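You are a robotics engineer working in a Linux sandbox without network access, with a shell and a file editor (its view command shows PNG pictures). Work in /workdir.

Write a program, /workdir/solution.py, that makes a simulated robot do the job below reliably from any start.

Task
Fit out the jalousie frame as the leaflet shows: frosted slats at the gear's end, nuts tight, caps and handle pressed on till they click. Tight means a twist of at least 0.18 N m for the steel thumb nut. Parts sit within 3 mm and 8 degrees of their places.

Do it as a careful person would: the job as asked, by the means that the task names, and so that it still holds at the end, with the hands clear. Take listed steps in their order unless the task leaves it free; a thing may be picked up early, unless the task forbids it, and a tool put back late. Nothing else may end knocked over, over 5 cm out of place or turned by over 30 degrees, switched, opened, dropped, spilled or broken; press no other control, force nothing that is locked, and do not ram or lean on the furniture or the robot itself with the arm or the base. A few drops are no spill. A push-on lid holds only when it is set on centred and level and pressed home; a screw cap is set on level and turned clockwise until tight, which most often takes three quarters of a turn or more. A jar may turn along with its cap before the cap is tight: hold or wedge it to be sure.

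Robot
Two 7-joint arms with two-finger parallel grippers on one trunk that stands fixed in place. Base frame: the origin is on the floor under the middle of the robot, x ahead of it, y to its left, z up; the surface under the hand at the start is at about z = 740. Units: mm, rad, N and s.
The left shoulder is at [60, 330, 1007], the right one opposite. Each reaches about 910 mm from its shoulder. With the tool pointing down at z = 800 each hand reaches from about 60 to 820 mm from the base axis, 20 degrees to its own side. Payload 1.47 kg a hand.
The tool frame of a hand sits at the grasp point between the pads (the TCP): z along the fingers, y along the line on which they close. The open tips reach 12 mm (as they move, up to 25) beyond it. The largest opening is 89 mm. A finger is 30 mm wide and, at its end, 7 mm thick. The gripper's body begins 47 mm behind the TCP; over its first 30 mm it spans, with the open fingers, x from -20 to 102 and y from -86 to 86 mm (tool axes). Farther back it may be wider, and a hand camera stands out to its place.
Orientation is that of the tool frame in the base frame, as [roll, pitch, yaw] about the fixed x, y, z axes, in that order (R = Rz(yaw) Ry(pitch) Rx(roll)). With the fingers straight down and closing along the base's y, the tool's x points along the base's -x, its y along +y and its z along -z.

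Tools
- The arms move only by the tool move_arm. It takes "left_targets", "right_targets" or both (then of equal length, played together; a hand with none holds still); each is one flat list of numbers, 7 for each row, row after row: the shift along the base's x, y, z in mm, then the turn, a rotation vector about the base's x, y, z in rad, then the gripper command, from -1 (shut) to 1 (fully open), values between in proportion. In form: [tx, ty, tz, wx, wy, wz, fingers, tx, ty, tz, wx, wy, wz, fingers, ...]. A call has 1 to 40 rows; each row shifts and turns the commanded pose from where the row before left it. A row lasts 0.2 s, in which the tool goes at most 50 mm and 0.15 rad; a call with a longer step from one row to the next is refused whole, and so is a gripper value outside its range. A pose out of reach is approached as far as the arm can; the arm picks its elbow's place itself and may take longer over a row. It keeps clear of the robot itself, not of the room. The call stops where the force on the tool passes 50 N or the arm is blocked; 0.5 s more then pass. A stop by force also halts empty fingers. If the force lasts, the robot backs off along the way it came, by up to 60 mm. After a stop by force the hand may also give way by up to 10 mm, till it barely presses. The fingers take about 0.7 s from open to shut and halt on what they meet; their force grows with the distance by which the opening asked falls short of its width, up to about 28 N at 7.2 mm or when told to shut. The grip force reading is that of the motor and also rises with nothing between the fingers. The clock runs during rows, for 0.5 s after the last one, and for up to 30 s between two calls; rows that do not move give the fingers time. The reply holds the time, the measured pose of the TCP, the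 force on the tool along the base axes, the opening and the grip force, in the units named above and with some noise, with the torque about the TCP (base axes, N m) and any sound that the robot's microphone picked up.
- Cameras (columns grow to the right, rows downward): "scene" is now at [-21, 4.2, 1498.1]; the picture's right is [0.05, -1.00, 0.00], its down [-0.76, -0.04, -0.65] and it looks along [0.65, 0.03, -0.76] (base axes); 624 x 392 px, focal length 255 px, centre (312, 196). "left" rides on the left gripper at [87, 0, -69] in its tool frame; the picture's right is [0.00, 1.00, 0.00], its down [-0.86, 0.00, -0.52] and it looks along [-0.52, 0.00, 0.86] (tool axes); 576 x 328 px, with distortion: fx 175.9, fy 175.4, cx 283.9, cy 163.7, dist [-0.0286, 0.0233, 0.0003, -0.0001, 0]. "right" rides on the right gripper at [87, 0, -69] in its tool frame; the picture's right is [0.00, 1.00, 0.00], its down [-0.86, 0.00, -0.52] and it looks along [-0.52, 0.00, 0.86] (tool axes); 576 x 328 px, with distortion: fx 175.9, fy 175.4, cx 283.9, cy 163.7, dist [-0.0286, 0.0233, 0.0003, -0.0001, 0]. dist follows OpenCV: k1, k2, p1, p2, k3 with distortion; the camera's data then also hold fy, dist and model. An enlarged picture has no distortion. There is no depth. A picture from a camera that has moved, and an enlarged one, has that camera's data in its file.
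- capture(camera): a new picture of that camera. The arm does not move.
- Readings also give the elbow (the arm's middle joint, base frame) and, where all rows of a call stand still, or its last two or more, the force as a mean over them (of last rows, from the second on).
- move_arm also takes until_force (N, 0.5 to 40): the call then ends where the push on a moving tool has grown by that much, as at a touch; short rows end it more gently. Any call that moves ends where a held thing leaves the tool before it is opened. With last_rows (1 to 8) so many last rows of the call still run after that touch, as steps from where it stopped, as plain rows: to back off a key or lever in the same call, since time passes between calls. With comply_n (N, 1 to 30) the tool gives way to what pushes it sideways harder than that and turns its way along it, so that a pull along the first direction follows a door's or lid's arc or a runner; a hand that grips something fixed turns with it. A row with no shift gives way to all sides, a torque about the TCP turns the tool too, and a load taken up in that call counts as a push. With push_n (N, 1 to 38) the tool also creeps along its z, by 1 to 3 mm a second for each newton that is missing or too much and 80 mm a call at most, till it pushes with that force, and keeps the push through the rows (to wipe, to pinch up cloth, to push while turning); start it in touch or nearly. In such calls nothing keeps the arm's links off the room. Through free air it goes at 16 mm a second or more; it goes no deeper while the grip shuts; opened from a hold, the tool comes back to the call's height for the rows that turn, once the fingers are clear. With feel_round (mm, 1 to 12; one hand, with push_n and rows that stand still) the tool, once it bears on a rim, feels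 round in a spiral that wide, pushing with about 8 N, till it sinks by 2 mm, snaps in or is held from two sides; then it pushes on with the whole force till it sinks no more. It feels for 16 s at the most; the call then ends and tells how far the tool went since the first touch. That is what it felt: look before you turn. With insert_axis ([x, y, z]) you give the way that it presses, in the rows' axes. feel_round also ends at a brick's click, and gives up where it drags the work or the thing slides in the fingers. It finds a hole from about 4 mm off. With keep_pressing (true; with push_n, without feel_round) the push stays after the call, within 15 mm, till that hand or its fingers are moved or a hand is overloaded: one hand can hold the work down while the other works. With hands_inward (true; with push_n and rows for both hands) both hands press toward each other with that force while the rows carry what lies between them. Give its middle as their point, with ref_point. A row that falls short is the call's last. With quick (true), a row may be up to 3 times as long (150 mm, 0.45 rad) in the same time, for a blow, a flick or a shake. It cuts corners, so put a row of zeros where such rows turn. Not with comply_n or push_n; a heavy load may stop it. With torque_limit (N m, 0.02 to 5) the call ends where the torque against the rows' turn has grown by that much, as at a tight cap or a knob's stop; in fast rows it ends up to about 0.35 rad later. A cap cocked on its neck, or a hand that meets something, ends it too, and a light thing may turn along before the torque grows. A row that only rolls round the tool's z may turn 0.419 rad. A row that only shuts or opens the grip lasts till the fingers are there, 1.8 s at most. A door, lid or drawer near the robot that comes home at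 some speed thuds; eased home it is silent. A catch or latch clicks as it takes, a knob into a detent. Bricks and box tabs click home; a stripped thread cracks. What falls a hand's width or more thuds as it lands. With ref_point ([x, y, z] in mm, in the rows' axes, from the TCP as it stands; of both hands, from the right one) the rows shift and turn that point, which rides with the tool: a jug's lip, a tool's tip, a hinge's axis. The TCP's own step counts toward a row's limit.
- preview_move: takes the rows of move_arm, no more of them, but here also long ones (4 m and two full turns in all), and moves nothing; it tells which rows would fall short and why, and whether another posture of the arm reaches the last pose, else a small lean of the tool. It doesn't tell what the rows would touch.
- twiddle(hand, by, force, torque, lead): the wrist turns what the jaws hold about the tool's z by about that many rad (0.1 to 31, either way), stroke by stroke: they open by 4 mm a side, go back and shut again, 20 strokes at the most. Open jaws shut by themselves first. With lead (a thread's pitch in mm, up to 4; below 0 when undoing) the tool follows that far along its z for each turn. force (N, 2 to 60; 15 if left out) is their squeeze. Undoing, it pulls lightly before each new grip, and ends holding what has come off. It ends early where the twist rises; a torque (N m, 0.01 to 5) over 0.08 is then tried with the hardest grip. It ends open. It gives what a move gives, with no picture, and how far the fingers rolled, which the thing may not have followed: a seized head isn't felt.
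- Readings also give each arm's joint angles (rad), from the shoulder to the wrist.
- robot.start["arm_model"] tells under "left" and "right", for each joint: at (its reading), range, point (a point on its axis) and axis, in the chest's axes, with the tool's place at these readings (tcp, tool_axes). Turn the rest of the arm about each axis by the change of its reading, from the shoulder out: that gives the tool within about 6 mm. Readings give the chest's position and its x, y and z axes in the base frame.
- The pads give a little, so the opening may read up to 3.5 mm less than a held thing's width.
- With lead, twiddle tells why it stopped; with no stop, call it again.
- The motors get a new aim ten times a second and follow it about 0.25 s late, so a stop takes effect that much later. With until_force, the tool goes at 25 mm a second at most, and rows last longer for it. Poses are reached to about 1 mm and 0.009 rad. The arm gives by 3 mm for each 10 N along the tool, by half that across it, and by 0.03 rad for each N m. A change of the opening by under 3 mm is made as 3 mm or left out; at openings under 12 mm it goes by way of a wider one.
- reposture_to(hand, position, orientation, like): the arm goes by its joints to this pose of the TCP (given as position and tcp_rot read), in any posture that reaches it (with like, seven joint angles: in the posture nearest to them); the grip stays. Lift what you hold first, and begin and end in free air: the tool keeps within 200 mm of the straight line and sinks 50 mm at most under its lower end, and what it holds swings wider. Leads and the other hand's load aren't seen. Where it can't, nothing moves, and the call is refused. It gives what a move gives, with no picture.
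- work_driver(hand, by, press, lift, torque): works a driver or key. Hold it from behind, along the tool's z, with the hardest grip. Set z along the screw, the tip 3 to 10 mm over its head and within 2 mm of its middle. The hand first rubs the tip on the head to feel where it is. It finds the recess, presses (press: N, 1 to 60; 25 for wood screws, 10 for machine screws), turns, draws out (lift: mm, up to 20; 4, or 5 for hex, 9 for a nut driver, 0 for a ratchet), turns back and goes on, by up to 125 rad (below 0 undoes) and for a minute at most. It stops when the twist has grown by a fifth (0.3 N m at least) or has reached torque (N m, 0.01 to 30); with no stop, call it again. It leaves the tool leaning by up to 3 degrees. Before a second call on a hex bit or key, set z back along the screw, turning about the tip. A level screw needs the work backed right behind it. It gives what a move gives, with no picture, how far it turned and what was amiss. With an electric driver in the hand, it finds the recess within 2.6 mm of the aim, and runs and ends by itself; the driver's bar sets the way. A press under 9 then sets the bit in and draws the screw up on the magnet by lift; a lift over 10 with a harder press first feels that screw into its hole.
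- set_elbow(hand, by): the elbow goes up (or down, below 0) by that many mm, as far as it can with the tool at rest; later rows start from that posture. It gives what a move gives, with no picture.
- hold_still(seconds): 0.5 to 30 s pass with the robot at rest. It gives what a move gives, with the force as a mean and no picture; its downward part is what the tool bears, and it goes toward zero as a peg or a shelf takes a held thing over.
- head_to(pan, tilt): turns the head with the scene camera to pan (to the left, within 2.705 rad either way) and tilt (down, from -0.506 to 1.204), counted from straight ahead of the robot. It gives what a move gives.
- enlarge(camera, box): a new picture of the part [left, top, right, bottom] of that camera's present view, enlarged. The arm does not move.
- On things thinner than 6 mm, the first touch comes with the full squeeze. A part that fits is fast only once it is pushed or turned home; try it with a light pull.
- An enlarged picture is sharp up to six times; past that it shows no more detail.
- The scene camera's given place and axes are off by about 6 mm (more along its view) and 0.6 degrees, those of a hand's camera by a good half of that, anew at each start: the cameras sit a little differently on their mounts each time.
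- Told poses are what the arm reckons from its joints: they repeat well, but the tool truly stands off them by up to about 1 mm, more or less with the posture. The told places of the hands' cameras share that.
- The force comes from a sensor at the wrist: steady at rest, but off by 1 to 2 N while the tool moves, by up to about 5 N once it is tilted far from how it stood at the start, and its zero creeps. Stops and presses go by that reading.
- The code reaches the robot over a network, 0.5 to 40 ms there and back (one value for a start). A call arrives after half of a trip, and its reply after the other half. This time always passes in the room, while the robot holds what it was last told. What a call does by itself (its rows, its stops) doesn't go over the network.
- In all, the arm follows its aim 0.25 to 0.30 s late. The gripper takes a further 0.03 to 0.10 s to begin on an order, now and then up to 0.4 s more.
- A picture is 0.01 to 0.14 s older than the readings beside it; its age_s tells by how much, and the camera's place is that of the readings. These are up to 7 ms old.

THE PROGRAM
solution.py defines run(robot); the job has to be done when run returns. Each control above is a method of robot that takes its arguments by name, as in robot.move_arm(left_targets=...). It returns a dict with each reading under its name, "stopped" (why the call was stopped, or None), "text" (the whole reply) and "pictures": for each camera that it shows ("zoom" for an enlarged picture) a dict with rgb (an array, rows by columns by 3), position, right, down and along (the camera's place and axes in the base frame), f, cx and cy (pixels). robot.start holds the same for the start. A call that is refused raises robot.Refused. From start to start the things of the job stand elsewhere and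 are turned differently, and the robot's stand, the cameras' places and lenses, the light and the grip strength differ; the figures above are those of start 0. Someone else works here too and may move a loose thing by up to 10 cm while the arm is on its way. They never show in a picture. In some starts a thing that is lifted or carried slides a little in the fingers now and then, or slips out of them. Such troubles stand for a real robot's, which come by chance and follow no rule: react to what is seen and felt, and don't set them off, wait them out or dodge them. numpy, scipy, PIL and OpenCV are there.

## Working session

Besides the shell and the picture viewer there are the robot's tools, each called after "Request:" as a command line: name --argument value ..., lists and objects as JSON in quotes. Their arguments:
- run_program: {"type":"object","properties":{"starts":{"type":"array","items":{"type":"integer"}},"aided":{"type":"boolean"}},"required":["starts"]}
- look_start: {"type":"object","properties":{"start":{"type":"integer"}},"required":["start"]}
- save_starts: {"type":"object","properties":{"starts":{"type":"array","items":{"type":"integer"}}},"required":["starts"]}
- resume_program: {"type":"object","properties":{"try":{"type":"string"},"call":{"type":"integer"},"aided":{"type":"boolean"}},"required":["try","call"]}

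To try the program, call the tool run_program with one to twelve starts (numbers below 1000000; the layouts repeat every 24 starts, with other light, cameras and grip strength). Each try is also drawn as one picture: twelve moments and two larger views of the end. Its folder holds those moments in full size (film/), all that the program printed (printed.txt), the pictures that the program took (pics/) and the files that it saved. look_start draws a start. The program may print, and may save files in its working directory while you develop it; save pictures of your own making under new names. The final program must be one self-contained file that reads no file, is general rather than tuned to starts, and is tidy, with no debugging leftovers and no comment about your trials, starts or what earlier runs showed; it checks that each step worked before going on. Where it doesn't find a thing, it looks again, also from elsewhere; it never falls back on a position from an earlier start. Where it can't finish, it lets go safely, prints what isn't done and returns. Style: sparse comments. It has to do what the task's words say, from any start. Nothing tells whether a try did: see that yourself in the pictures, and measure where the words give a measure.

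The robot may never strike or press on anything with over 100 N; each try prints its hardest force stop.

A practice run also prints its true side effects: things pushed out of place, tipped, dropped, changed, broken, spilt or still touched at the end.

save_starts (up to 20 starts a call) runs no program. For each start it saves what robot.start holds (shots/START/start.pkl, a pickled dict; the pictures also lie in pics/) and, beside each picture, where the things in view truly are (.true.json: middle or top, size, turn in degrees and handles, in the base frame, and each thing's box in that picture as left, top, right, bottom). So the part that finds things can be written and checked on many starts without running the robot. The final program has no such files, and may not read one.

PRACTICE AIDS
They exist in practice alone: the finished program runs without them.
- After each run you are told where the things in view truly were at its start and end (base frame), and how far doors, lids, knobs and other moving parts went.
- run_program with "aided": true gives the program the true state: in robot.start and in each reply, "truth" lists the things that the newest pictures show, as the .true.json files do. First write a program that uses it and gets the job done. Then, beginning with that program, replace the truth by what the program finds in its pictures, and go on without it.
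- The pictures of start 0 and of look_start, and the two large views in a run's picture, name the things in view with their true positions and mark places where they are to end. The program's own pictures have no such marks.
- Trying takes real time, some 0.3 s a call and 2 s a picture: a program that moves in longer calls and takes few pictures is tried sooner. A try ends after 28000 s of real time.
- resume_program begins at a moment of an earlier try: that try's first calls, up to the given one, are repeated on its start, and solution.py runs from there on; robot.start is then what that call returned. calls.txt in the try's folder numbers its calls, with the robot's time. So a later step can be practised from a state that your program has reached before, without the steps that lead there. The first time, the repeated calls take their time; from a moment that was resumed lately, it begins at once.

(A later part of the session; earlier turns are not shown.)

```bash
cd /workdir && ls -la . src dev && cat build.sh && wc -l src/*.py && cat src/p1*.py
```

```text
.:
total 104
drwxr-xr-x  9 agent agent  4096 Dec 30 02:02 .
drwxr-xr-x 22 root  root   4096 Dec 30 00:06 ..
drwxr-xr-x  2 agent agent  4096 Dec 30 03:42 __pycache__
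-rwxr-xr-x  1 agent agent   119 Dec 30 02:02 build.sh
drwxr-xr-x  2 agent agent  4096 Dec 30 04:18 dev
drwxr-xr-x  2 agent agent  4096 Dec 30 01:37 pics
drwxr-xr-x 34 agent agent  4096 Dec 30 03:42 runs
drwxr-xr-x 22 agent agent  4096 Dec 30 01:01 shots
-rw-r--r--  1 agent agent 62559 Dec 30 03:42 solution.py
drwxr-xr-x  2 agent agent  4096 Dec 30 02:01 src
drwxr-xr-x  3 agent agent  4096 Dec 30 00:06 start0

dev:
total 284
drwxr-xr-x 2 agent agent 4096 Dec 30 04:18 .
drwxr-xr-x 9 agent agent 4096 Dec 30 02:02 ..
-rw-r--r-- 1 agent agent 1797 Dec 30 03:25 bench.py
-rw-r--r-- 1 agent agent 1661 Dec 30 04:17 cal.py
-rw-r--r-- 1 agent agent  541 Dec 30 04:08 cal0.pkl
-rw-r--r-- 1 agent agent  541 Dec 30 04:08 cal1.pkl
-rw-r--r-- 1 agent agent  541 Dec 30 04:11 cal10.pkl
-rw-r--r-- 1 agent agent  541 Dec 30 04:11 cal11.pkl
-rw-r--r-- 1 agent agent  541 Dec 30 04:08 cal2.pkl
-rw-r--r-- 1 agent agent  541 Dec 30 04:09 cal3.pkl
-rw-r--r-- 1 agent agent  541 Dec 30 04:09 cal4.pkl
-rw-r--r-- 1 agent agent  541 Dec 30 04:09 cal5.pkl
-rw-r--r-- 1 agent agent  541 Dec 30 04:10 cal6.pkl
-rw-r--r-- 1 agent agent  541 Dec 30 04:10 cal7.pkl
-rw-r--r-- 1 agent agent  541 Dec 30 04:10 cal8.pkl
-rw-r--r-- 1 agent agent  541 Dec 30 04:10 cal9.pkl
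-rw-r--r-- 1 agent agent 2539 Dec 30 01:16 dimfit.py
-rw-r--r-- 1 agent agent 1729 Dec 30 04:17 ds.py
-rw-r--r-- 1 agent agent 1819 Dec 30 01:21 fit_big.py
-rw-r--r-- 1 agent agent 2422 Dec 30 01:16 fit_frame.py
-rw-r--r-- 1 agent agent 2563 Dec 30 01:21 fit_parts.py
-rw-r--r-- 1 agent agent 1792 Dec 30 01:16 frame_par.pkl
-rw-r--r-- 1 agent agent 1808 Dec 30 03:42 h_base.py
-rw-r--r-- 1 agent agent 3214 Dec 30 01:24 h_collect.py
-rw-r--r-- 1 agent agent 1016 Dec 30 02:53 h_mech.py
-rw-r--r-- 1 agent agent  921 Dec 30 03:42 h_mech2.py
-rw-r--r-- 1 agent agent 1018 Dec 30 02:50 h_refuse.py
-rw-r--r-- 1 agent agent 2082 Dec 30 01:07 kin.py
-rw-r--r-- 1 agent agent 3477 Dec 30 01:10 lib0.py
-rw-r--r-- 1 agent agent  972 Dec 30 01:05 mont.py
-rw-r--r-- 1 agent agent  675 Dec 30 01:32 t_cal.py
-rw-r--r-- 1 agent agent 1307 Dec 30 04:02 t_close.py
-rw-r--r-- 1 agent agent 1388 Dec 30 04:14 t_col.py
-rw-r--r-- 1 agent agent 2307 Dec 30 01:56 t_dims.py
-rw-r--r-- 1 agent agent  872 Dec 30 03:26 t_far.py
-rw-r--r-- 1 agent agent  422 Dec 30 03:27 t_fr.py
-rw-r--r-- 1 agent agent  641 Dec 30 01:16 t_frame0.py
-rw-r--r-- 1 agent agent  785 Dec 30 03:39 t_h.py
-rw-r--r-- 1 agent agent  877 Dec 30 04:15 t_h2.py
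-rw-r--r-- 1 agent agent  585 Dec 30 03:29 t_ik.py
-rw-r--r-- 1 agent agent 2213 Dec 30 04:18 t_inv.py
-rw-r--r-- 1 agent agent  414 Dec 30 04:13 t_leaf.py
-rw-r--r-- 1 agent agent  618 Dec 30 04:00 t_list.py
-rw-r--r-- 1 agent agent 1239 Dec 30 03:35 t_plan.py
-rw-r--r-- 1 agent agent 1359 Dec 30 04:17 t_seed.py
-rw-r--r-- 1 agent agent 2653 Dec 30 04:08 t_spot.py
-rw-r--r-- 1 agent agent  535 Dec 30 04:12 t_table.py
-rw-r--r-- 1 agent agent  158 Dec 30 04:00 t_view.py
-rw-r--r-- 1 agent agent  714 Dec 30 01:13 tri.py
-rw-r--r-- 1 agent agent 2617 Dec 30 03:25 truth0.json
-rw-r--r-- 1 agent agent 2616 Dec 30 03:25 truth1.json
-rw-r--r-- 1 agent agent 2612 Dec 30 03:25 truth10.json
-rw-r--r-- 1 agent agent 2615 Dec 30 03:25 truth11.json
-rw-r--r-- 1 agent agent 1574 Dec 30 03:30 truth12.json
-rw-r--r-- 1 agent agent 1557 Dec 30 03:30 truth13.json
-rw-r--r-- 1 agent agent 1559 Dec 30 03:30 truth14.json
-rw-r--r-- 1 agent agent 1554 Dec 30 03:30 truth15.json
-rw-r--r-- 1 agent agent 1551 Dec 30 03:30 truth16.json
-rw-r--r-- 1 agent agent 1564 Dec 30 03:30 truth17.json
-rw-r--r-- 1 agent agent 1551 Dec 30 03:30 truth18.json
-rw-r--r-- 1 agent agent 1576 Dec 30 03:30 truth19.json
-rw-r--r-- 1 agent agent 2611 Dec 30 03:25 truth2.json
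-rw-r--r-- 1 agent agent 2623 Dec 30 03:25 truth3.json
-rw-r--r-- 1 agent agent 2614 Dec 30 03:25 truth4.json
-rw-r--r-- 1 agent agent 2611 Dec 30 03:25 truth5.json
-rw-r--r-- 1 agent agent 2617 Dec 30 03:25 truth6.json
-rw-r--r-- 1 agent agent 2621 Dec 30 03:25 truth7.json
-rw-r--r-- 1 agent agent 2615 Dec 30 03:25 truth8.json
-rw-r--r-- 1 agent agent 2617 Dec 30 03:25 truth9.json
-rw-r--r-- 1 agent agent 7232 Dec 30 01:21 vis.py

src:
total 76
drwxr-xr-x 2 agent agent  4096 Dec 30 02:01 .
drwxr-xr-x 9 agent agent  4096 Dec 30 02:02 ..
-rw-r--r-- 1 agent agent 10935 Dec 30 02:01 p1_geom.py
-rw-r--r-- 1 agent agent 15164 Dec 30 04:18 p2_vision.py
-rw-r--r-- 1 agent agent  7700 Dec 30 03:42 p3_arm.py
-rw-r--r-- 1 agent agent  9232 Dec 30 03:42 p4_plan.py
-rw-r--r-- 1 agent agent 20216 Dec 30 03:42 p5_job.py
#!/bin/bash
cd /workdir; cat src/p[1-9]*.py "$@" > solution.py; python3 -m py_compile solution.py && wc -l solution.py
  307 src/p1_geom.py
  320 src/p2_vision.py
  171 src/p3_arm.py
  208 src/p4_plan.py
  386 src/p5_job.py
 1392 total
"""Fits out the jalousie frame in the leaflet's order.

Things are found by matching edge models to pictures. Grasps are chosen by
reach and clearance, and every joint is checked by depth, force or sound.
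"""
import functools
import itertools

import cv2
import numpy as np
from scipy.spatial.transform import Rotation

DEG = np.pi / 180
EX, EY, EZ = np.eye(3)
TABLE = 740.0


class Trouble(Exception):
    """A step did not work."""


# Geometry. Poses are 4 x 4 matrices.

def norm(v):
    return np.linalg.norm(v, axis=-1)


def unit(v):
    return v / np.maximum(norm(v), 1e-12)[..., None]


def turn(w):
    a = np.sqrt(w[0] ** 2 + w[1] ** 2 + w[2] ** 2)
    if a < 1e-12:
        return np.eye(3)
    x, y, z = w[0] / a, w[1] / a, w[2] / a
    K = np.array([[0, -z, y], [z, 0, -x], [-y, x, 0]])
    return np.eye(3) + np.sin(a) * K + (1 - np.cos(a)) * K @ K


def rotvec(R):
    return Rotation.from_matrix(R).as_rotvec()


def angle(a, b):
    return np.arccos(np.clip(unit(a) @ unit(b), -1, 1))


def swing(a, b):
    """The shortest rotation that takes direction a to b."""
    return turn(unit(np.cross(a, b)) * angle(a, b))


def pose(t=(0, 0, 0), R=np.eye(3)):
    X = np.eye(4)
    X[:3, :3], X[:3, 3] = R, t
    return X


def inverse(X):
    return pose(-X[:3, 3] @ X[:3, :3], X[:3, :3].T)


def moved(X, shift):
    return pose(X[:3, 3] + shift, X[:3, :3])


def into(X, P):
    return (P - X[:3, 3]) @ X[:3, :3]


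def out_of(X, P):
    return P @ X[:3, :3].T + X[:3, 3]


def pointing(yaw, lean=0.0):
    """Fingers down, the camera's side toward yaw, the fingertips leaning that way."""
    return turn(yaw * EZ) @ turn(-lean * EY) @ np.diag([1.0, -1, -1])


class Shape:
    """Boxes and upright rods: their edges for matching, their bulk for hiding and clearance."""

    def __init__(self, step):
        self.step = step
        self.P, self.T = np.zeros((0, 3)), np.zeros((0, 3))
        self.boxes, self.rods, self.pillows = [], [], []
        self.skin = None

    def add(self, P, T):
        self.P, self.T = np.vstack([self.P, P]), np.vstack([self.T, np.broadcast_to(T, P.shape)])

    def spread(self, a, b):
        n = int(norm(b - a) / self.step + 0.7)
        return a + np.outer((np.arange(n) + 0.5) / max(n, 1), b - a)

    def line(self, a, b):
        a, b = np.array(a, float), np.array(b, float)
        self.add(self.spread(a, b), unit(b - a))

    def ring(self, x, y, z, r):
        a = np.linspace(0, 2 * np.pi, max(12, int(2 * np.pi * r / self.step)), endpoint=False)
        c, s = np.cos(a), np.sin(a)
        self.add(np.c_[x + r * c, y + r * s, z + 0 * a], np.c_[-s, c, 0 * a])

    def box(self, a, b, edges='all'):
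        lo, hi = np.minimum(a, b).astype(float), np.maximum(a, b).astype(float)
        self.boxes.append((lo, hi))
        for k, u, v in itertools.product(range(3), (lo, hi), (lo, hi)):
            a = lo.copy()
            a[k - 1], a[k - 2] = u[k - 1], v[k - 2]
            b = np.where(np.arange(3) == k, hi, a)
            if {'all': True, 'upper': b[2] == hi[2], 'top': a[2] == hi[2], 'none': False}[edges]:
                self.line(a, b)

    def rod(self, x, y, z0, z1, r, rims=(0, 1)):
        self.rods.append((x, y, z0, z1, r))
        for k in rims:
            self.ring(x, y, (z0, z1)[k], r)

    def pillow(self, lo, hi, r):
        lo, hi = np.array(lo, float), np.array(hi, float)
        self.pillows.append((lo + r, hi - r, r))
        self.boxes.append((lo + 0.3 * r, hi - 0.3 * r))

    def outline(self, eye):
        """Points and tangents of the edges seen from eye."""
        P, T = [self.P], [self.T]
        for x, y, z0, z1, r in self.rods:
            e = eye[:2] - (x, y)
            c = r / max(norm(e), r)
            e = unit(e)
            for side in (-1, 1):
                q = (x, y) + r * (c * e + side * np.sqrt(1 - c * c) * np.array([-e[1], e[0]]))
                P.append(self.spread(np.r_[q, z0], np.r_[q, z1]))
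                T.append(np.broadcast_to(EZ, P[-1].shape))
        for (lo, hi, r), axis, side in itertools.product(self.pillows, np.eye(3), (-1, 1)):
            n = side * unit(np.cross(axis, eye - (lo + hi) / 2))
            corner = np.where(n > 0, hi, lo)
            P.append(self.spread(np.where(axis, lo, corner), np.where(axis, hi, corner)) + r * n)
            T.append(np.broadcast_to(axis, P[-1].shape))
        P, T = np.vstack(P), np.vstack(T)
        seen = ~self.hides(P, eye)
        return P[seen], T[seen]

    def hides(self, P, eye, skin=0.12):
        d = eye - P
        d = np.where(np.abs(d) < 1e-9, 1e-9, d)
        hidden = np.zeros(len(P), bool)
        for lo, hi in self.boxes:
            a, b = (lo + skin - P) / d, (hi - skin - P) / d
            hidden |= np.maximum(np.minimum(a, b).max(1), 0) < np.minimum(np.maximum(a, b).min(1), 1)
        A = d[:, 0] ** 2 + d[:, 1] ** 2
        for x, y, z0, z1, r in self.rods:
            u, v = P[:, 0] - x, P[:, 1] - y
            B = u * d[:, 0] + v * d[:, 1]
            w = np.sqrt(np.maximum(B * B - A * (u * u + v * v - (r - skin) ** 2), 0))
            a, b = (z0 + skin - P[:, 2]) / d[:, 2], (z1 - skin - P[:, 2]) / d[:, 2]
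            enter = np.maximum(np.maximum((-B - w) / A, np.minimum(a, b)), 0)
            hidden |= enter < np.minimum(np.minimum((w - B) / A, np.maximum(a, b)), 1)
        return hidden

    def distance(self, P):
        d = np.full(len(P), 1e4)
        for lo, hi in self.boxes:
            q = np.maximum(lo - P, P - hi)
            d = np.minimum(d, norm(np.maximum(q, 0)) + np.minimum(q.max(1), 0))
        for x, y, z0, z1, r in self.rods:
            q = np.c_[np.hypot(P[:, 0] - x, P[:, 1] - y) - r, np.maximum(z0 - P[:, 2], P[:, 2] - z1)]
            d = np.minimum(d, norm(np.maximum(q, 0)) + np.minimum(q.max(1), 0))
        return d

    def bounds(self):
        return self.cloud().min(0), self.cloud().max(0)

    def cloud(self):
        """Points on the surface."""
        if self.skin is None:
            ticks = lambda a, b: np.linspace(a, b, int((b - a) / max(4, (b - a) / 32)) + 2)
            points = []
            for lo, hi in self.boxes:
                G = np.stack(np.meshgrid(*map(ticks, lo, hi)), -1).reshape(-1, 3)
                points.append(G[((G == lo) | (G == hi)).any(1)])
            for x, y, z0, z1, r in self.rods:
                a, z = np.meshgrid(np.linspace(0, 2 * np.pi, 8 + 4 * int(r / 3), endpoint=False), ticks(z0, z1))
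                points.append(np.c_[x + r * np.cos(a.ravel()), y + r * np.sin(a.ravel()), z.ravel()])
            self.skin = np.vstack(points)
        return self.skin


# Models. Fixtures have their origin on the table, parts in their middle.

ROWS = (-90, -30, 30, 90)
PIN_Y, JAMB_TOP, PLATE_TOP = 145, 40, 20
GEAR, STUD_X = np.array([-85.0, -200, 0]), 40


def frame_shape(step, pins):
    s = Shape(step)
    s.box([-139.8, -159.7, 0], [-30.2, -225, PLATE_TOP], 'upper')
    for side in (-1, 1):
        s.box([-139.8, side * 125, 0], [139.8, side * 159.7, JAMB_TOP], 'upper')
        s.box([side * 122.2, -125, 0], [side * 139.8, 125, 29.2], 'top')
        for end in (-1, 1):
            s.box([end * 139.8, side * 55.4, 0], [end * 157.7, side * 104.6, 17], 'top')
        for x in ROWS:
            s.box([x - 7, side * 104, 0], [x + 7, side * 125, 72], 'none')
    if pins:
        s.step = 1.0
        s.ring(*GEAR[:2], PLATE_TOP, 4.5)
        tips = [(x, y, JAMB_TOP, 61.7 if abs(x) > 60 else 53) for x in ROWS for y in (-PIN_Y, PIN_Y)]
        for x, y, foot, top in tips + [(GEAR[0] + d, GEAR[1], PLATE_TOP, 40) for d in (-STUD_X, STUD_X)]:
            s.rod(x, y, foot, top - 1, 2.8, rims=())
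            s.ring(x, y, top, 1.8)
    return s


def board_shape(step):
    s = Shape(step)
    s.box([-134.8, -99.8, 0], [134.8, 99.8, 8.7], 'top')
    for x in (-60, 60):
        s.box([x - 3.6, 12, 9], [x + 3.6, 90, 16], 'none')
    s.rod(105, -75, 9, 22, 9.9)
    for x, y in ((-35, -75), (-35, -25), (39, -75)):
        s.rod(x, y, 9, 21, 2.5, rims=())
    return s


def rack_shape(step):
    s = Shape(step)
    s.box([-100, -100, 0], [100, 100, 12], 'top')
    for x, u, v in itertools.product((-75, -25, 25, 75), (-1, 1), (-1, 1)):
        s.box([x + 3.7 * u, 72.4 * v, 12], [x + 16 * u, 97 * v, 42], 'top')
    return s


def leaflet_shape(step):
    s = Shape(step)
    s.box([0, -210, 0], [3, 210, 300], 'none')
    for a, b in (((-210, 0), (-210, 300)), ((210, 0), (210, 300)), ((-210, 0), (210, 0)), ((-210, 300), (210, 300))):
        s.line((0, *a), (0, *b))
    return s


def part_shape(kind, step):
    s = Shape(step)
    if kind == 'slat':
        s.box([-2.5, -119.8, -37.5], [2.5, 119.8, 37.5])
    elif kind == 'bar':
        s.box([-106, -9, -4.5], [106, 9, 4.5])
        for x in ROWS:
            s.ring(x, 0, 4.5, 3.2)
    elif kind == 'cap':
        s.rod(0, 0, -9, 7, 7.5)
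        s.rod(0, 0, 7, 9, 5.5, rims=(1,))
        s.ring(0, 0, -9, 3.8)
    elif kind == 'spindle':
        s.rod(0, 0, -26.8, -15, 3.9)
        s.rod(0, 0, -15, 6, 8.9)
        s.rod(0, 0, 6, 26.6, 3.9)
        s.rod(0, 0, -28, 28, 2.8)
    elif kind == 'housing':
        s.rod(0, 0, -13.5, 13.5, 17)
        s.ring(0, 0, 13.5, 5.3)
        s.box([-34, -10, -13.5], [34, 10, -8.3], 'none')
        for side in (-1, 1):
            s.rod(side * STUD_X, 0, -13.5, -8.3, 10.5)
            s.ring(side * STUD_X, 0, -8.3, 4.4)
            for z in (-13.5, -8.3):
                s.line([-34, side * 10, z], [34, side * 10, z])
    elif kind == 'nut':
        s.rod(0, 0, -16, 5, 7.5)
        s.rod(0, 0, 5, 16, 12.6)
        for z in (-16, 16):
            s.ring(0, 0, z, 3.5)
    elif kind == 'handle':
        s.rod(0, 0, -16, 6.3, 7.9)
        s.ring(0, 0, -16, 4.5)
        s.pillow([-23.9, -4, 2], [23.9, 4, 16], 3)
    return s


def tip_reach(width):
    """How far the fingertips stand beyond the TCP at this opening."""
    return np.sqrt(55 ** 2 - (width / 2 - 9) ** 2) - 29.9


@functools.lru_cache(None)
def hand_shape(width):
    s, h, tip = Shape(10), width / 2, tip_reach(width)
    for side in (-1, 1):
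        s.box([-15.5, side * h, tip - 40], [15.5, side * (h + 7), tip], 'none')
        s.box([-8.5, side * h, tip - 40], [8.5, side * (h + 13.5), tip - 9], 'none')
        s.box([-14, side * h, tip - 56], [14, side * (h + 22), tip - 39], 'none')
        s.box([-14, side * h, tip - 90], [14, side * min(h + 50, 86), tip - 54], 'none')
    s.box([-27, -52, -80], [30, 52, -47], 'none')
    s.box([-57, -17, -122], [-30, 17, -79], 'none')
    s.box([-39, -52, -200], [39, 52, -80], 'none')
    s.box([30, -16, -128], [112, 16, -76], 'none')
    s.box([80, -16, -80], [103, 16, -65], 'none')
    return s


KINDS = ('slat', 'bar', 'cap', 'spindle', 'housing', 'nut', 'handle')
FINE = {kind: part_shape(kind, 2.0 if kind in ('slat', 'bar') else 0.8) for kind in KINDS}
FRAME, BARE_FRAME = frame_shape(3, True), frame_shape(4, False)
BOARD, RACK, LEAFLET = board_shape(3), rack_shape(3), leaflet_shape(5)
```

```bash
cd /workdir && cat src/p2_vision.py
```

```text
# Vision

class Lens:
    """What is learnt about a camera: its mounting error and the colour that it gives to grey steel."""

    def __init__(self):
        self.error, self.grey = np.zeros(6), np.ones(3)

    def balance(self, photos, frame):
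        jambs = np.array([[x, y, JAMB_TOP] for x in range(-130, 131, 10) for y in (-153, -135, 135, 153)])
        self.grey = self.grey * np.median(colours(out_of(frame, jambs), photos), 0)


class Photo:
    """An enlarged picture. Blockers are (shape, pose) of things in the way."""

    def __init__(self, picture, lens, blockers=()):
        self.rgb, self.f, self.lens, self.blockers = picture['rgb'], picture['f'], lens, list(blockers)
        self.centre = np.array([picture['cx'], picture['cy']]) - 0.5
        self.size = np.array(self.rgb.shape[1::-1])
        axes = Rotation.from_matrix(np.c_[picture['right'], picture['down'], picture['along']])
        self.told = pose(picture['position'], axes.as_matrix())
        image = cv2.GaussianBlur(tone(self.rgb), (0, 0), 1.0)
        self.slopes = np.dstack([cv2.Sobel(image, -1, 1, 0, scale=1 / 8), cv2.Sobel(image, -1, 0, 1, scale=1 / 8)])
        self.grain = max(0.25, float(np.percentile(np.sqrt((self.slopes[::3, ::3] ** 2).mean(2)), 35)))

    @property
    def camera(self):
        return self.told @ pose(self.lens.error[:3], turn(self.lens.error[3:]))

    def project(self, P):
        q = into(self.camera, P)
        return self.centre + self.f * q[..., :2] / np.maximum(q[..., 2:], 1)

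    def shows(self, P, blockers=()):
        uv = self.project(P)
        seen = ((uv > 4) & (uv < self.size - 5)).all(1)
        for shape, X in self.blockers + list(blockers):
            seen[seen] = ~shape.hides(into(X, P[seen]), into(X, self.camera[:3, 3]), skin=-0.5)
        return seen

    def edges(self, uv, n, reach):
        """Offset and strength of the likeliest edge along each normal."""
        steps = np.arange(-int(reach) - 2, int(reach) + 3)
        t = np.c_[n[:, 1], -n[:, 0]]
        slopes = 0
        for along in (-2, 0, 2):
            at = ((uv + along * t)[:, None] + steps[:, None] * n[:, None]).astype(np.float32)
            slopes = slopes + cv2.remap(self.slopes, at, None, cv2.INTER_LINEAR) / 3
        square = lambda d: ((slopes[..., :3] * d[:, None, :1] + slopes[..., 3:] * d[:, None, 1:]) ** 2).mean(2)
        g = np.sqrt(square(n))
        mid, floor = g[:, 1:-1], 1.5 * self.grain
        upright = (g * g / (g * g + square(t) + 1e-6))[:, 1:-1]
        strength = (mid >= g[:, :-2]) & (mid > g[:, 2:]) & (mid > floor)
        strength = strength * mid / (mid + 2 * floor) * upright ** 3
        j = (strength * np.exp(-(steps[1:-1] / reach) ** 2)).argmax(1)
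        i = np.arange(len(j))
        a, b, c = g[i, j], g[i, j + 1], g[i, j + 2]
        return steps[j + 1] + np.clip(0.5 * (a - c) / np.minimum(a - 2 * b + c, -1e-6), -0.5, 0.5), strength[i, j]

    def match(self, shape, X, reach, blockers=()):
        """For the model's visible edge points: place, pixels per mm of shift, offset, strength, pixel size."""
        C = self.camera
        P, T = shape.outline(into(X, C[:3, 3]))
        P, T = out_of(X, P), T @ X[:3, :3].T
        seen = self.shows(P, blockers) & (norm(np.cross(T, unit(P - C[:3, 3]))) > 0.3)
        P, T = P[seen], T[seen]
        if len(P) < 8:
            return None
        uv, q = self.project(P), into(C, P)
        t = unit(self.project(P + 0.01 * T) - uv)
        n = np.c_[-t[:, 1], t[:, 0]]
        pull = np.c_[n, -(n * q[:, :2]).sum(1) / q[:, 2]] * self.f / q[:, 2:] @ C[:3, :3].T
        pixel = np.median(q[:, 2]) / self.f
        return (P, pull, *self.edges(uv, n, max(reach / pixel, 2)), pixel)


def tone(rgb):
    return np.sqrt(rgb.astype(np.float32) + 8) * 24


def colours(P, photos, blockers=()):
    found = [np.ones(3)]
    for photo in photos:
        u, v = np.round(photo.project(P[photo.shows(P, blockers)])).astype(int).T
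        found.append((photo.rgb[v, u] + 2.0) / photo.lens.grey)
    return np.vstack(found)


def agreement(shape, X, photos, blockers=()):
    """How much of the model's outline lies on edges of the pictures, from 0 to 1."""
    total, count = 0.0, 10
    for photo in photos:
        found = photo.match(shape, X, 0.6, blockers)
        if found:
            _, _, offset, strength, pixel = found
            total += (strength * np.exp(-0.5 * (offset / max(1.0, 0.45 / pixel)) ** 2)).sum()
            count += len(offset)
    return total / count


def refine(shape, X, photos, shift, twist, reaches, blockers=(), lens=None, axes=np.eye(3)):
    """Fits a pose to the pictures' edges, and with lens the camera's mounting too.

    shift and twist say how far X may be off along and about the axes, reaches how far to look.
    """
    X0, size = X, 12 + 3 * len(photos)
    spread = np.r_[np.ones(3) * shift, np.ones(3) * twist, [3.5] * 3, [0.007] * 3, [0.3] * (size - 12)]
    basis = np.eye(size)
    basis[:3, :3] = basis[3:6, 3:6] = axes
    prior = basis @ np.diag(spread ** -2.0) @ basis.T
    for reach in reaches:
        drift = np.zeros(size)
        drift[:6] = np.r_[X[:3, 3] - X0[:3, 3], rotvec(X[:3, :3] @ X0[:3, :3].T)]
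        if lens is not None:
            drift[6:12] = lens.error
        H, g = prior.copy(), -prior @ drift
        for i, photo in enumerate(photos):
            found = photo.match(shape, X, reach, blockers)
            if not found:
                continue
            P, pull, offset, strength, pixel = found
            J, C = np.zeros((len(P), size)), photo.camera
            J[:, :6] = np.c_[pull, np.cross(P - X[:3, 3], pull)]
            if lens is not None:
                J[:, 6:12] = -np.c_[pull @ C[:3, :3], np.cross(P - C[:3, 3], pull) @ C[:3, :3]]
            if len(photos) > 1:
                J[:, 12 + 3 * i:15 + 3 * i] = -pull
            weight = 0.15 * strength / (1 + (offset / max(0.4 * reach / pixel, 0.8)) ** 2)
            H += J.T @ (J * weight[:, None])
            g += J.T @ (weight * offset)
        step = np.linalg.solve(H, g)
        X = pose(X[:3, 3] + step[:3], turn(step[3:6]) @ X[:3, :3])
        if lens is not None:
            lens.error += step[6:12]
    return X


class Sheet:
    """The edge directions of some pictures from one viewpoint, laid out on a level plane."""

    def __init__(self, photos, middle, half, cell, margin, blockers=()):
        self.eye, self.middle, self.cell = photos[0].camera[:3, 3], np.array(middle, float), cell
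        self.margin = int(margin / cell)
        nx, ny = (np.ones(2) * half / cell).astype(int) + self.margin
        self.corner = self.middle[:2] - cell * np.array([nx - self.margin, ny - self.margin])
        P = self.middle + cell * np.stack(np.mgrid[-nx:nx + 1, -ny:ny + 1, 0:1], -1)[:, :, 0]
        self.field = np.zeros(P.shape[:2] + (2,), np.float32)
        for photo in photos:
            seen = photo.shows(P[::2, ::2].reshape(-1, 3), blockers).reshape(nx + 1, ny + 1)
            seen = cv2.erode(cv2.resize(seen.astype(np.uint8), P.shape[1::-1]), np.ones((5, 5))) > 0
            if not seen.any():
                continue
            pixels = photo.f * cell / norm(self.eye - self.middle)
            image = cv2.GaussianBlur(tone(photo.rgb), (0, 0), max(0.4 * pixels, 0.3))
            image = cv2.remap(image, photo.project(P).astype(np.float32), None, cv2.INTER_LINEAR,
                              borderMode=cv2.BORDER_REPLICATE)
            image = cv2.GaussianBlur(image, (0, 0), 0.6) - cv2.GaussianBlur(image, (0, 0), 3)
            a, b = cv2.Sobel(image, -1, 0, 1, scale=1 / 8), cv2.Sobel(image, -1, 1, 0, scale=1 / 8)
            m = (a * a + b * b).mean(2)
            ridge = m > 0.6 * cv2.dilate(m, np.ones((3, 3)))
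            knee = 1.0 + 8 * np.percentile(m[seen], 35)
            self.field[seen] = (np.dstack([(a * a - b * b).mean(2), (2 * a * b).mean(2)])
                                * (ridge / (m + knee))[..., None])[seen]
        self.field = cv2.GaussianBlur(self.field, (0, 0), 1.0) * 1.5

    def scores(self, shapes, R, z):
        """The match of the shapes, turned by R and with their origin at height z, at every place."""
        X, m = pose(np.r_[self.middle[:2], z], R), self.margin
        flat = lambda P: (self.eye + (P - self.eye) * (self.middle[2] - self.eye[2]) / (P[:, 2:] - self.eye[2]))[:, :2]
        stencil, length = np.zeros((2 * m + 1, 2 * m + 1, 2), np.float32), 0
        for shape, offset in shapes:
            Y = X @ offset
            P, T = shape.outline(into(Y, self.eye))
            q = flat(out_of(Y, P))
            d = (flat(out_of(Y, P + 0.01 * T)) - q) * 100
            ij = np.clip(np.round((q - self.middle[:2]) / self.cell).astype(int) + m, 0, 2 * m)
            votes = np.c_[d[:, 1] ** 2 - d[:, 0] ** 2, -2 * d[:, 0] * d[:, 1]] / (norm(d)[:, None] + 1e-6)
            np.add.at(stencil, (ij[:, 0], ij[:, 1]), votes)
            length += norm(d).sum()
        return cv2.matchTemplate(self.field, stencil / float(length), cv2.TM_CCORR)

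    def search(self, shapes, attitudes, peaks=1, apart=15):
        """(score, pose) for the best places of each attitude (R, z), best first."""
        found = []
        for R, z in attitudes:
            scores = self.scores(shapes, R, z)
            for _ in range(peaks):
                i, j = np.unravel_index(scores.argmax(), scores.shape)
                found.append((float(scores[i, j]), pose(np.r_[self.corner + self.cell * np.array([i, j]), z], R)))
                cv2.circle(scores, (int(j), int(i)), int(apart / self.cell), -1.0, -1)
        return best_first(found)

    def clutter(self):
        """(strength, place) where edges of several directions meet, strongest first."""
        blur = lambda image: cv2.GaussianBlur(image, (0, 0), 7 / self.cell)
        field = self.field * (norm(self.field) > 0.3)[..., None]
        busy, found = blur(norm(field)) - norm(blur(field)), []
        while busy.max() > 0.06:
            i, j = np.unravel_index(busy.argmax(), busy.shape)
            place = self.corner + self.cell * (np.array([i, j]) - self.margin)
            found.append((float(busy[i, j]), np.r_[place, self.middle[2]]))
            cv2.circle(busy, (int(j), int(i)), int(22 / self.cell), 0.0, -1)
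        return found


# The tilts at which parts come to rest, and how far they have rolled then.
RESTING = {'cap': [(0, 0), (90, 0), (180, 0)], 'spindle': [(0, 0), (81, 0), (90, 0), (102, 0)],
           'nut': [(0, 0), (62, 0), (76, 0), (90, 0), (180, 0)], 'handle': [(0, 0), (92, 10), (92, -10), (112, 0)],
           'housing': [(0, 0)], 'bar': [(0, 0)], 'slat': [(0, 0)]}
ROUND = ('cap', 'spindle', 'nut')


def lowest(kind, X):
    return (FINE[kind].cloud() @ X[2, :3]).min() + X[2, 3]


def laid(kind, place, R, floor):
    return pose(np.r_[place[:2], floor - lowest(kind, pose(R=R))], R)


def tilted(tilt, roll=0):
    return turn(tilt * DEG * EX) @ turn(roll * DEG * EZ)


@functools.lru_cache(None)
def attitudes(kind, floor):
    """The ways a part may rest on a level surface, as (R, z)."""
    found = []
    for tilt, roll in RESTING[kind]:
        R = tilted(tilt, roll)
        span = 360 if tilt % 180 else 1 if kind in ROUND else 180
        step = {'bar': 2, 'slat': 2, 'housing': 6, 'cap': 20}.get(kind, 12)
        found += [(turn(yaw * DEG * EZ) @ R, floor - lowest(kind, pose(R=R))) for yaw in range(0, span, step)]
    return found


def settled(kind, X, floors):
    """X put into the resting pose that it nearly has, if there is one."""
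    up = X[2, :3]
    for (tilt, roll), floor in itertools.product(RESTING[kind], floors):
        ups = [tilted(tilt, roll + 180)[2], tilted(tilt, roll)[2]]
        if kind in ROUND:
            ups = [np.r_[unit(up[:2]) * np.sin(tilt * DEG), np.cos(tilt * DEG)]]
        true_up = min(ups, key=lambda u: angle(u, up))
        Y = laid(kind, X[:3, 3], X[:3, :3] @ swing(true_up, up), floor)
        if angle(true_up, up) < 5 * DEG and abs(Y[2, 3] - X[2, 3]) < 3:
            return Y
    return X


def hues(kind, rgb):
    """Which of the colours a kind of part may have."""
    g, b = (rgb[:, 1:] / rgb[:, :1]).T
    brown = (g < 0.89) & (b > 0.5)
    return {'cap': (b < 0.5) & (g - b < 0.36) & (g < 0.7), 'spindle': (b < 0.5) & (g - b > 0.33), 'housing': brown,
            'handle': brown, 'bar': b > 0.85, 'nut': b > 0.8, 'slat': b > 0}[kind]


def merit(kind, X, photos, blockers=()):
    """How well a part at X agrees with the pictures in outline and colour."""
    share = hues(kind, colours(out_of(X, 0.8 * FINE[kind].cloud()), photos, blockers)).mean()
    return agreement(FINE[kind], X, photos, blockers) * min(1, 0.1 + 1.8 * share)


def best_first(found):
    return sorted(found, key=lambda f: -f[0])


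def distinct(found, count, apart, twist=9.0):
    """The best (score, pose) pairs that differ in place or in the direction of their axes."""
    kept = []
    for score, X in best_first(found):
        if all(norm(X[:3, 3] - Y[:3, 3]) > apart or angle(X[:3, 2], Y[:3, 2]) > twist for _, Y in kept):
            kept.append((score, X))
            if len(kept) == count:
                break
    return kept


def along_ray(X, eye, z):
    """X moved along the line of sight to height z."""
    return moved(X, (eye - X[:3, 3]) * (z - X[2, 3]) / (eye[2] - X[2, 3]))


def rivals(kind, X):
    """X and the poses that are easily mistaken for it."""
    if kind == 'slat':
        return [X @ pose([x, y, 0]) for x in (0, -4, 4) for y in (0, -6, 6, -12, 12)]
    if kind == 'bar':
        return [X @ pose([x, 0, 0]) for x in (0, -4, 4, -8, 8, -12, 12)]
    if kind not in ROUND:
        return [X]
    level = unit(np.cross(X[:3, 2], EZ) + 1e-6 * EX)
    swapped = pose(X[:3, 3], turn(np.pi * np.cross(level, X[:3, 2])) @ X[:3, :3])
    return [Y @ pose([0, 0, z]) for Y in (X, swapped) for z in ((0, -3, 3, -7, 7) if abs(X[2, 2]) < 0.8 else (0,))]


def pinpoint(kind, photos, near, floors, blockers=(), within=26):
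    """(merit, pose) of a part near the pose that it is believed to have."""
    shape, long = FINE[kind], kind in ('bar', 'slat')
    tried = [near]
    for photo in photos:
        cell = max(1.2 if long else 0.7, 1.2 * norm(photo.camera[:3, 3] - near[:3, 3]) / photo.f)
        sheet = Sheet([photo], near[:3, 3], within, cell, 170 if long else 65)
        for _, X in distinct(sheet.search([(shape, np.eye(4))], attitudes(kind, floors[0]), 2), 6, 6, 0.3):
            tried += [along_ray(X, sheet.eye, X[2, 3] + floor - floors[0]) for floor in floors]

    def best(poses, shift, twist, reaches):
        fits = [refine(shape, X, photos, shift, twist, reaches, blockers) for X in poses]
        return best_first([(merit(kind, X, photos, blockers), X) for X in fits if lowest(kind, X) > TABLE - 3]
                          + [(0, near)])[0]

    twist, depth = [0.03, 0.03, 0.1] if long else 0.2, 1.5 if len(photos) > 1 else 0.3
    X = best(tried, [4, 4, 0.5], twist, (4, 3, 2, 1.5, 1))[1]
    score, X = best(rivals(kind, X), [3, 3, depth], twist, (2.5, 2, 1.5, 1, 0.7, 0.7))
    rest = best([settled(kind, X, floors)], [1, 1, 0.01], [1e-4, 1e-4, 0.05], (1.5, 1, 0.7))
    return rest if rest[0] > 0.8 * score else (score, X)
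```

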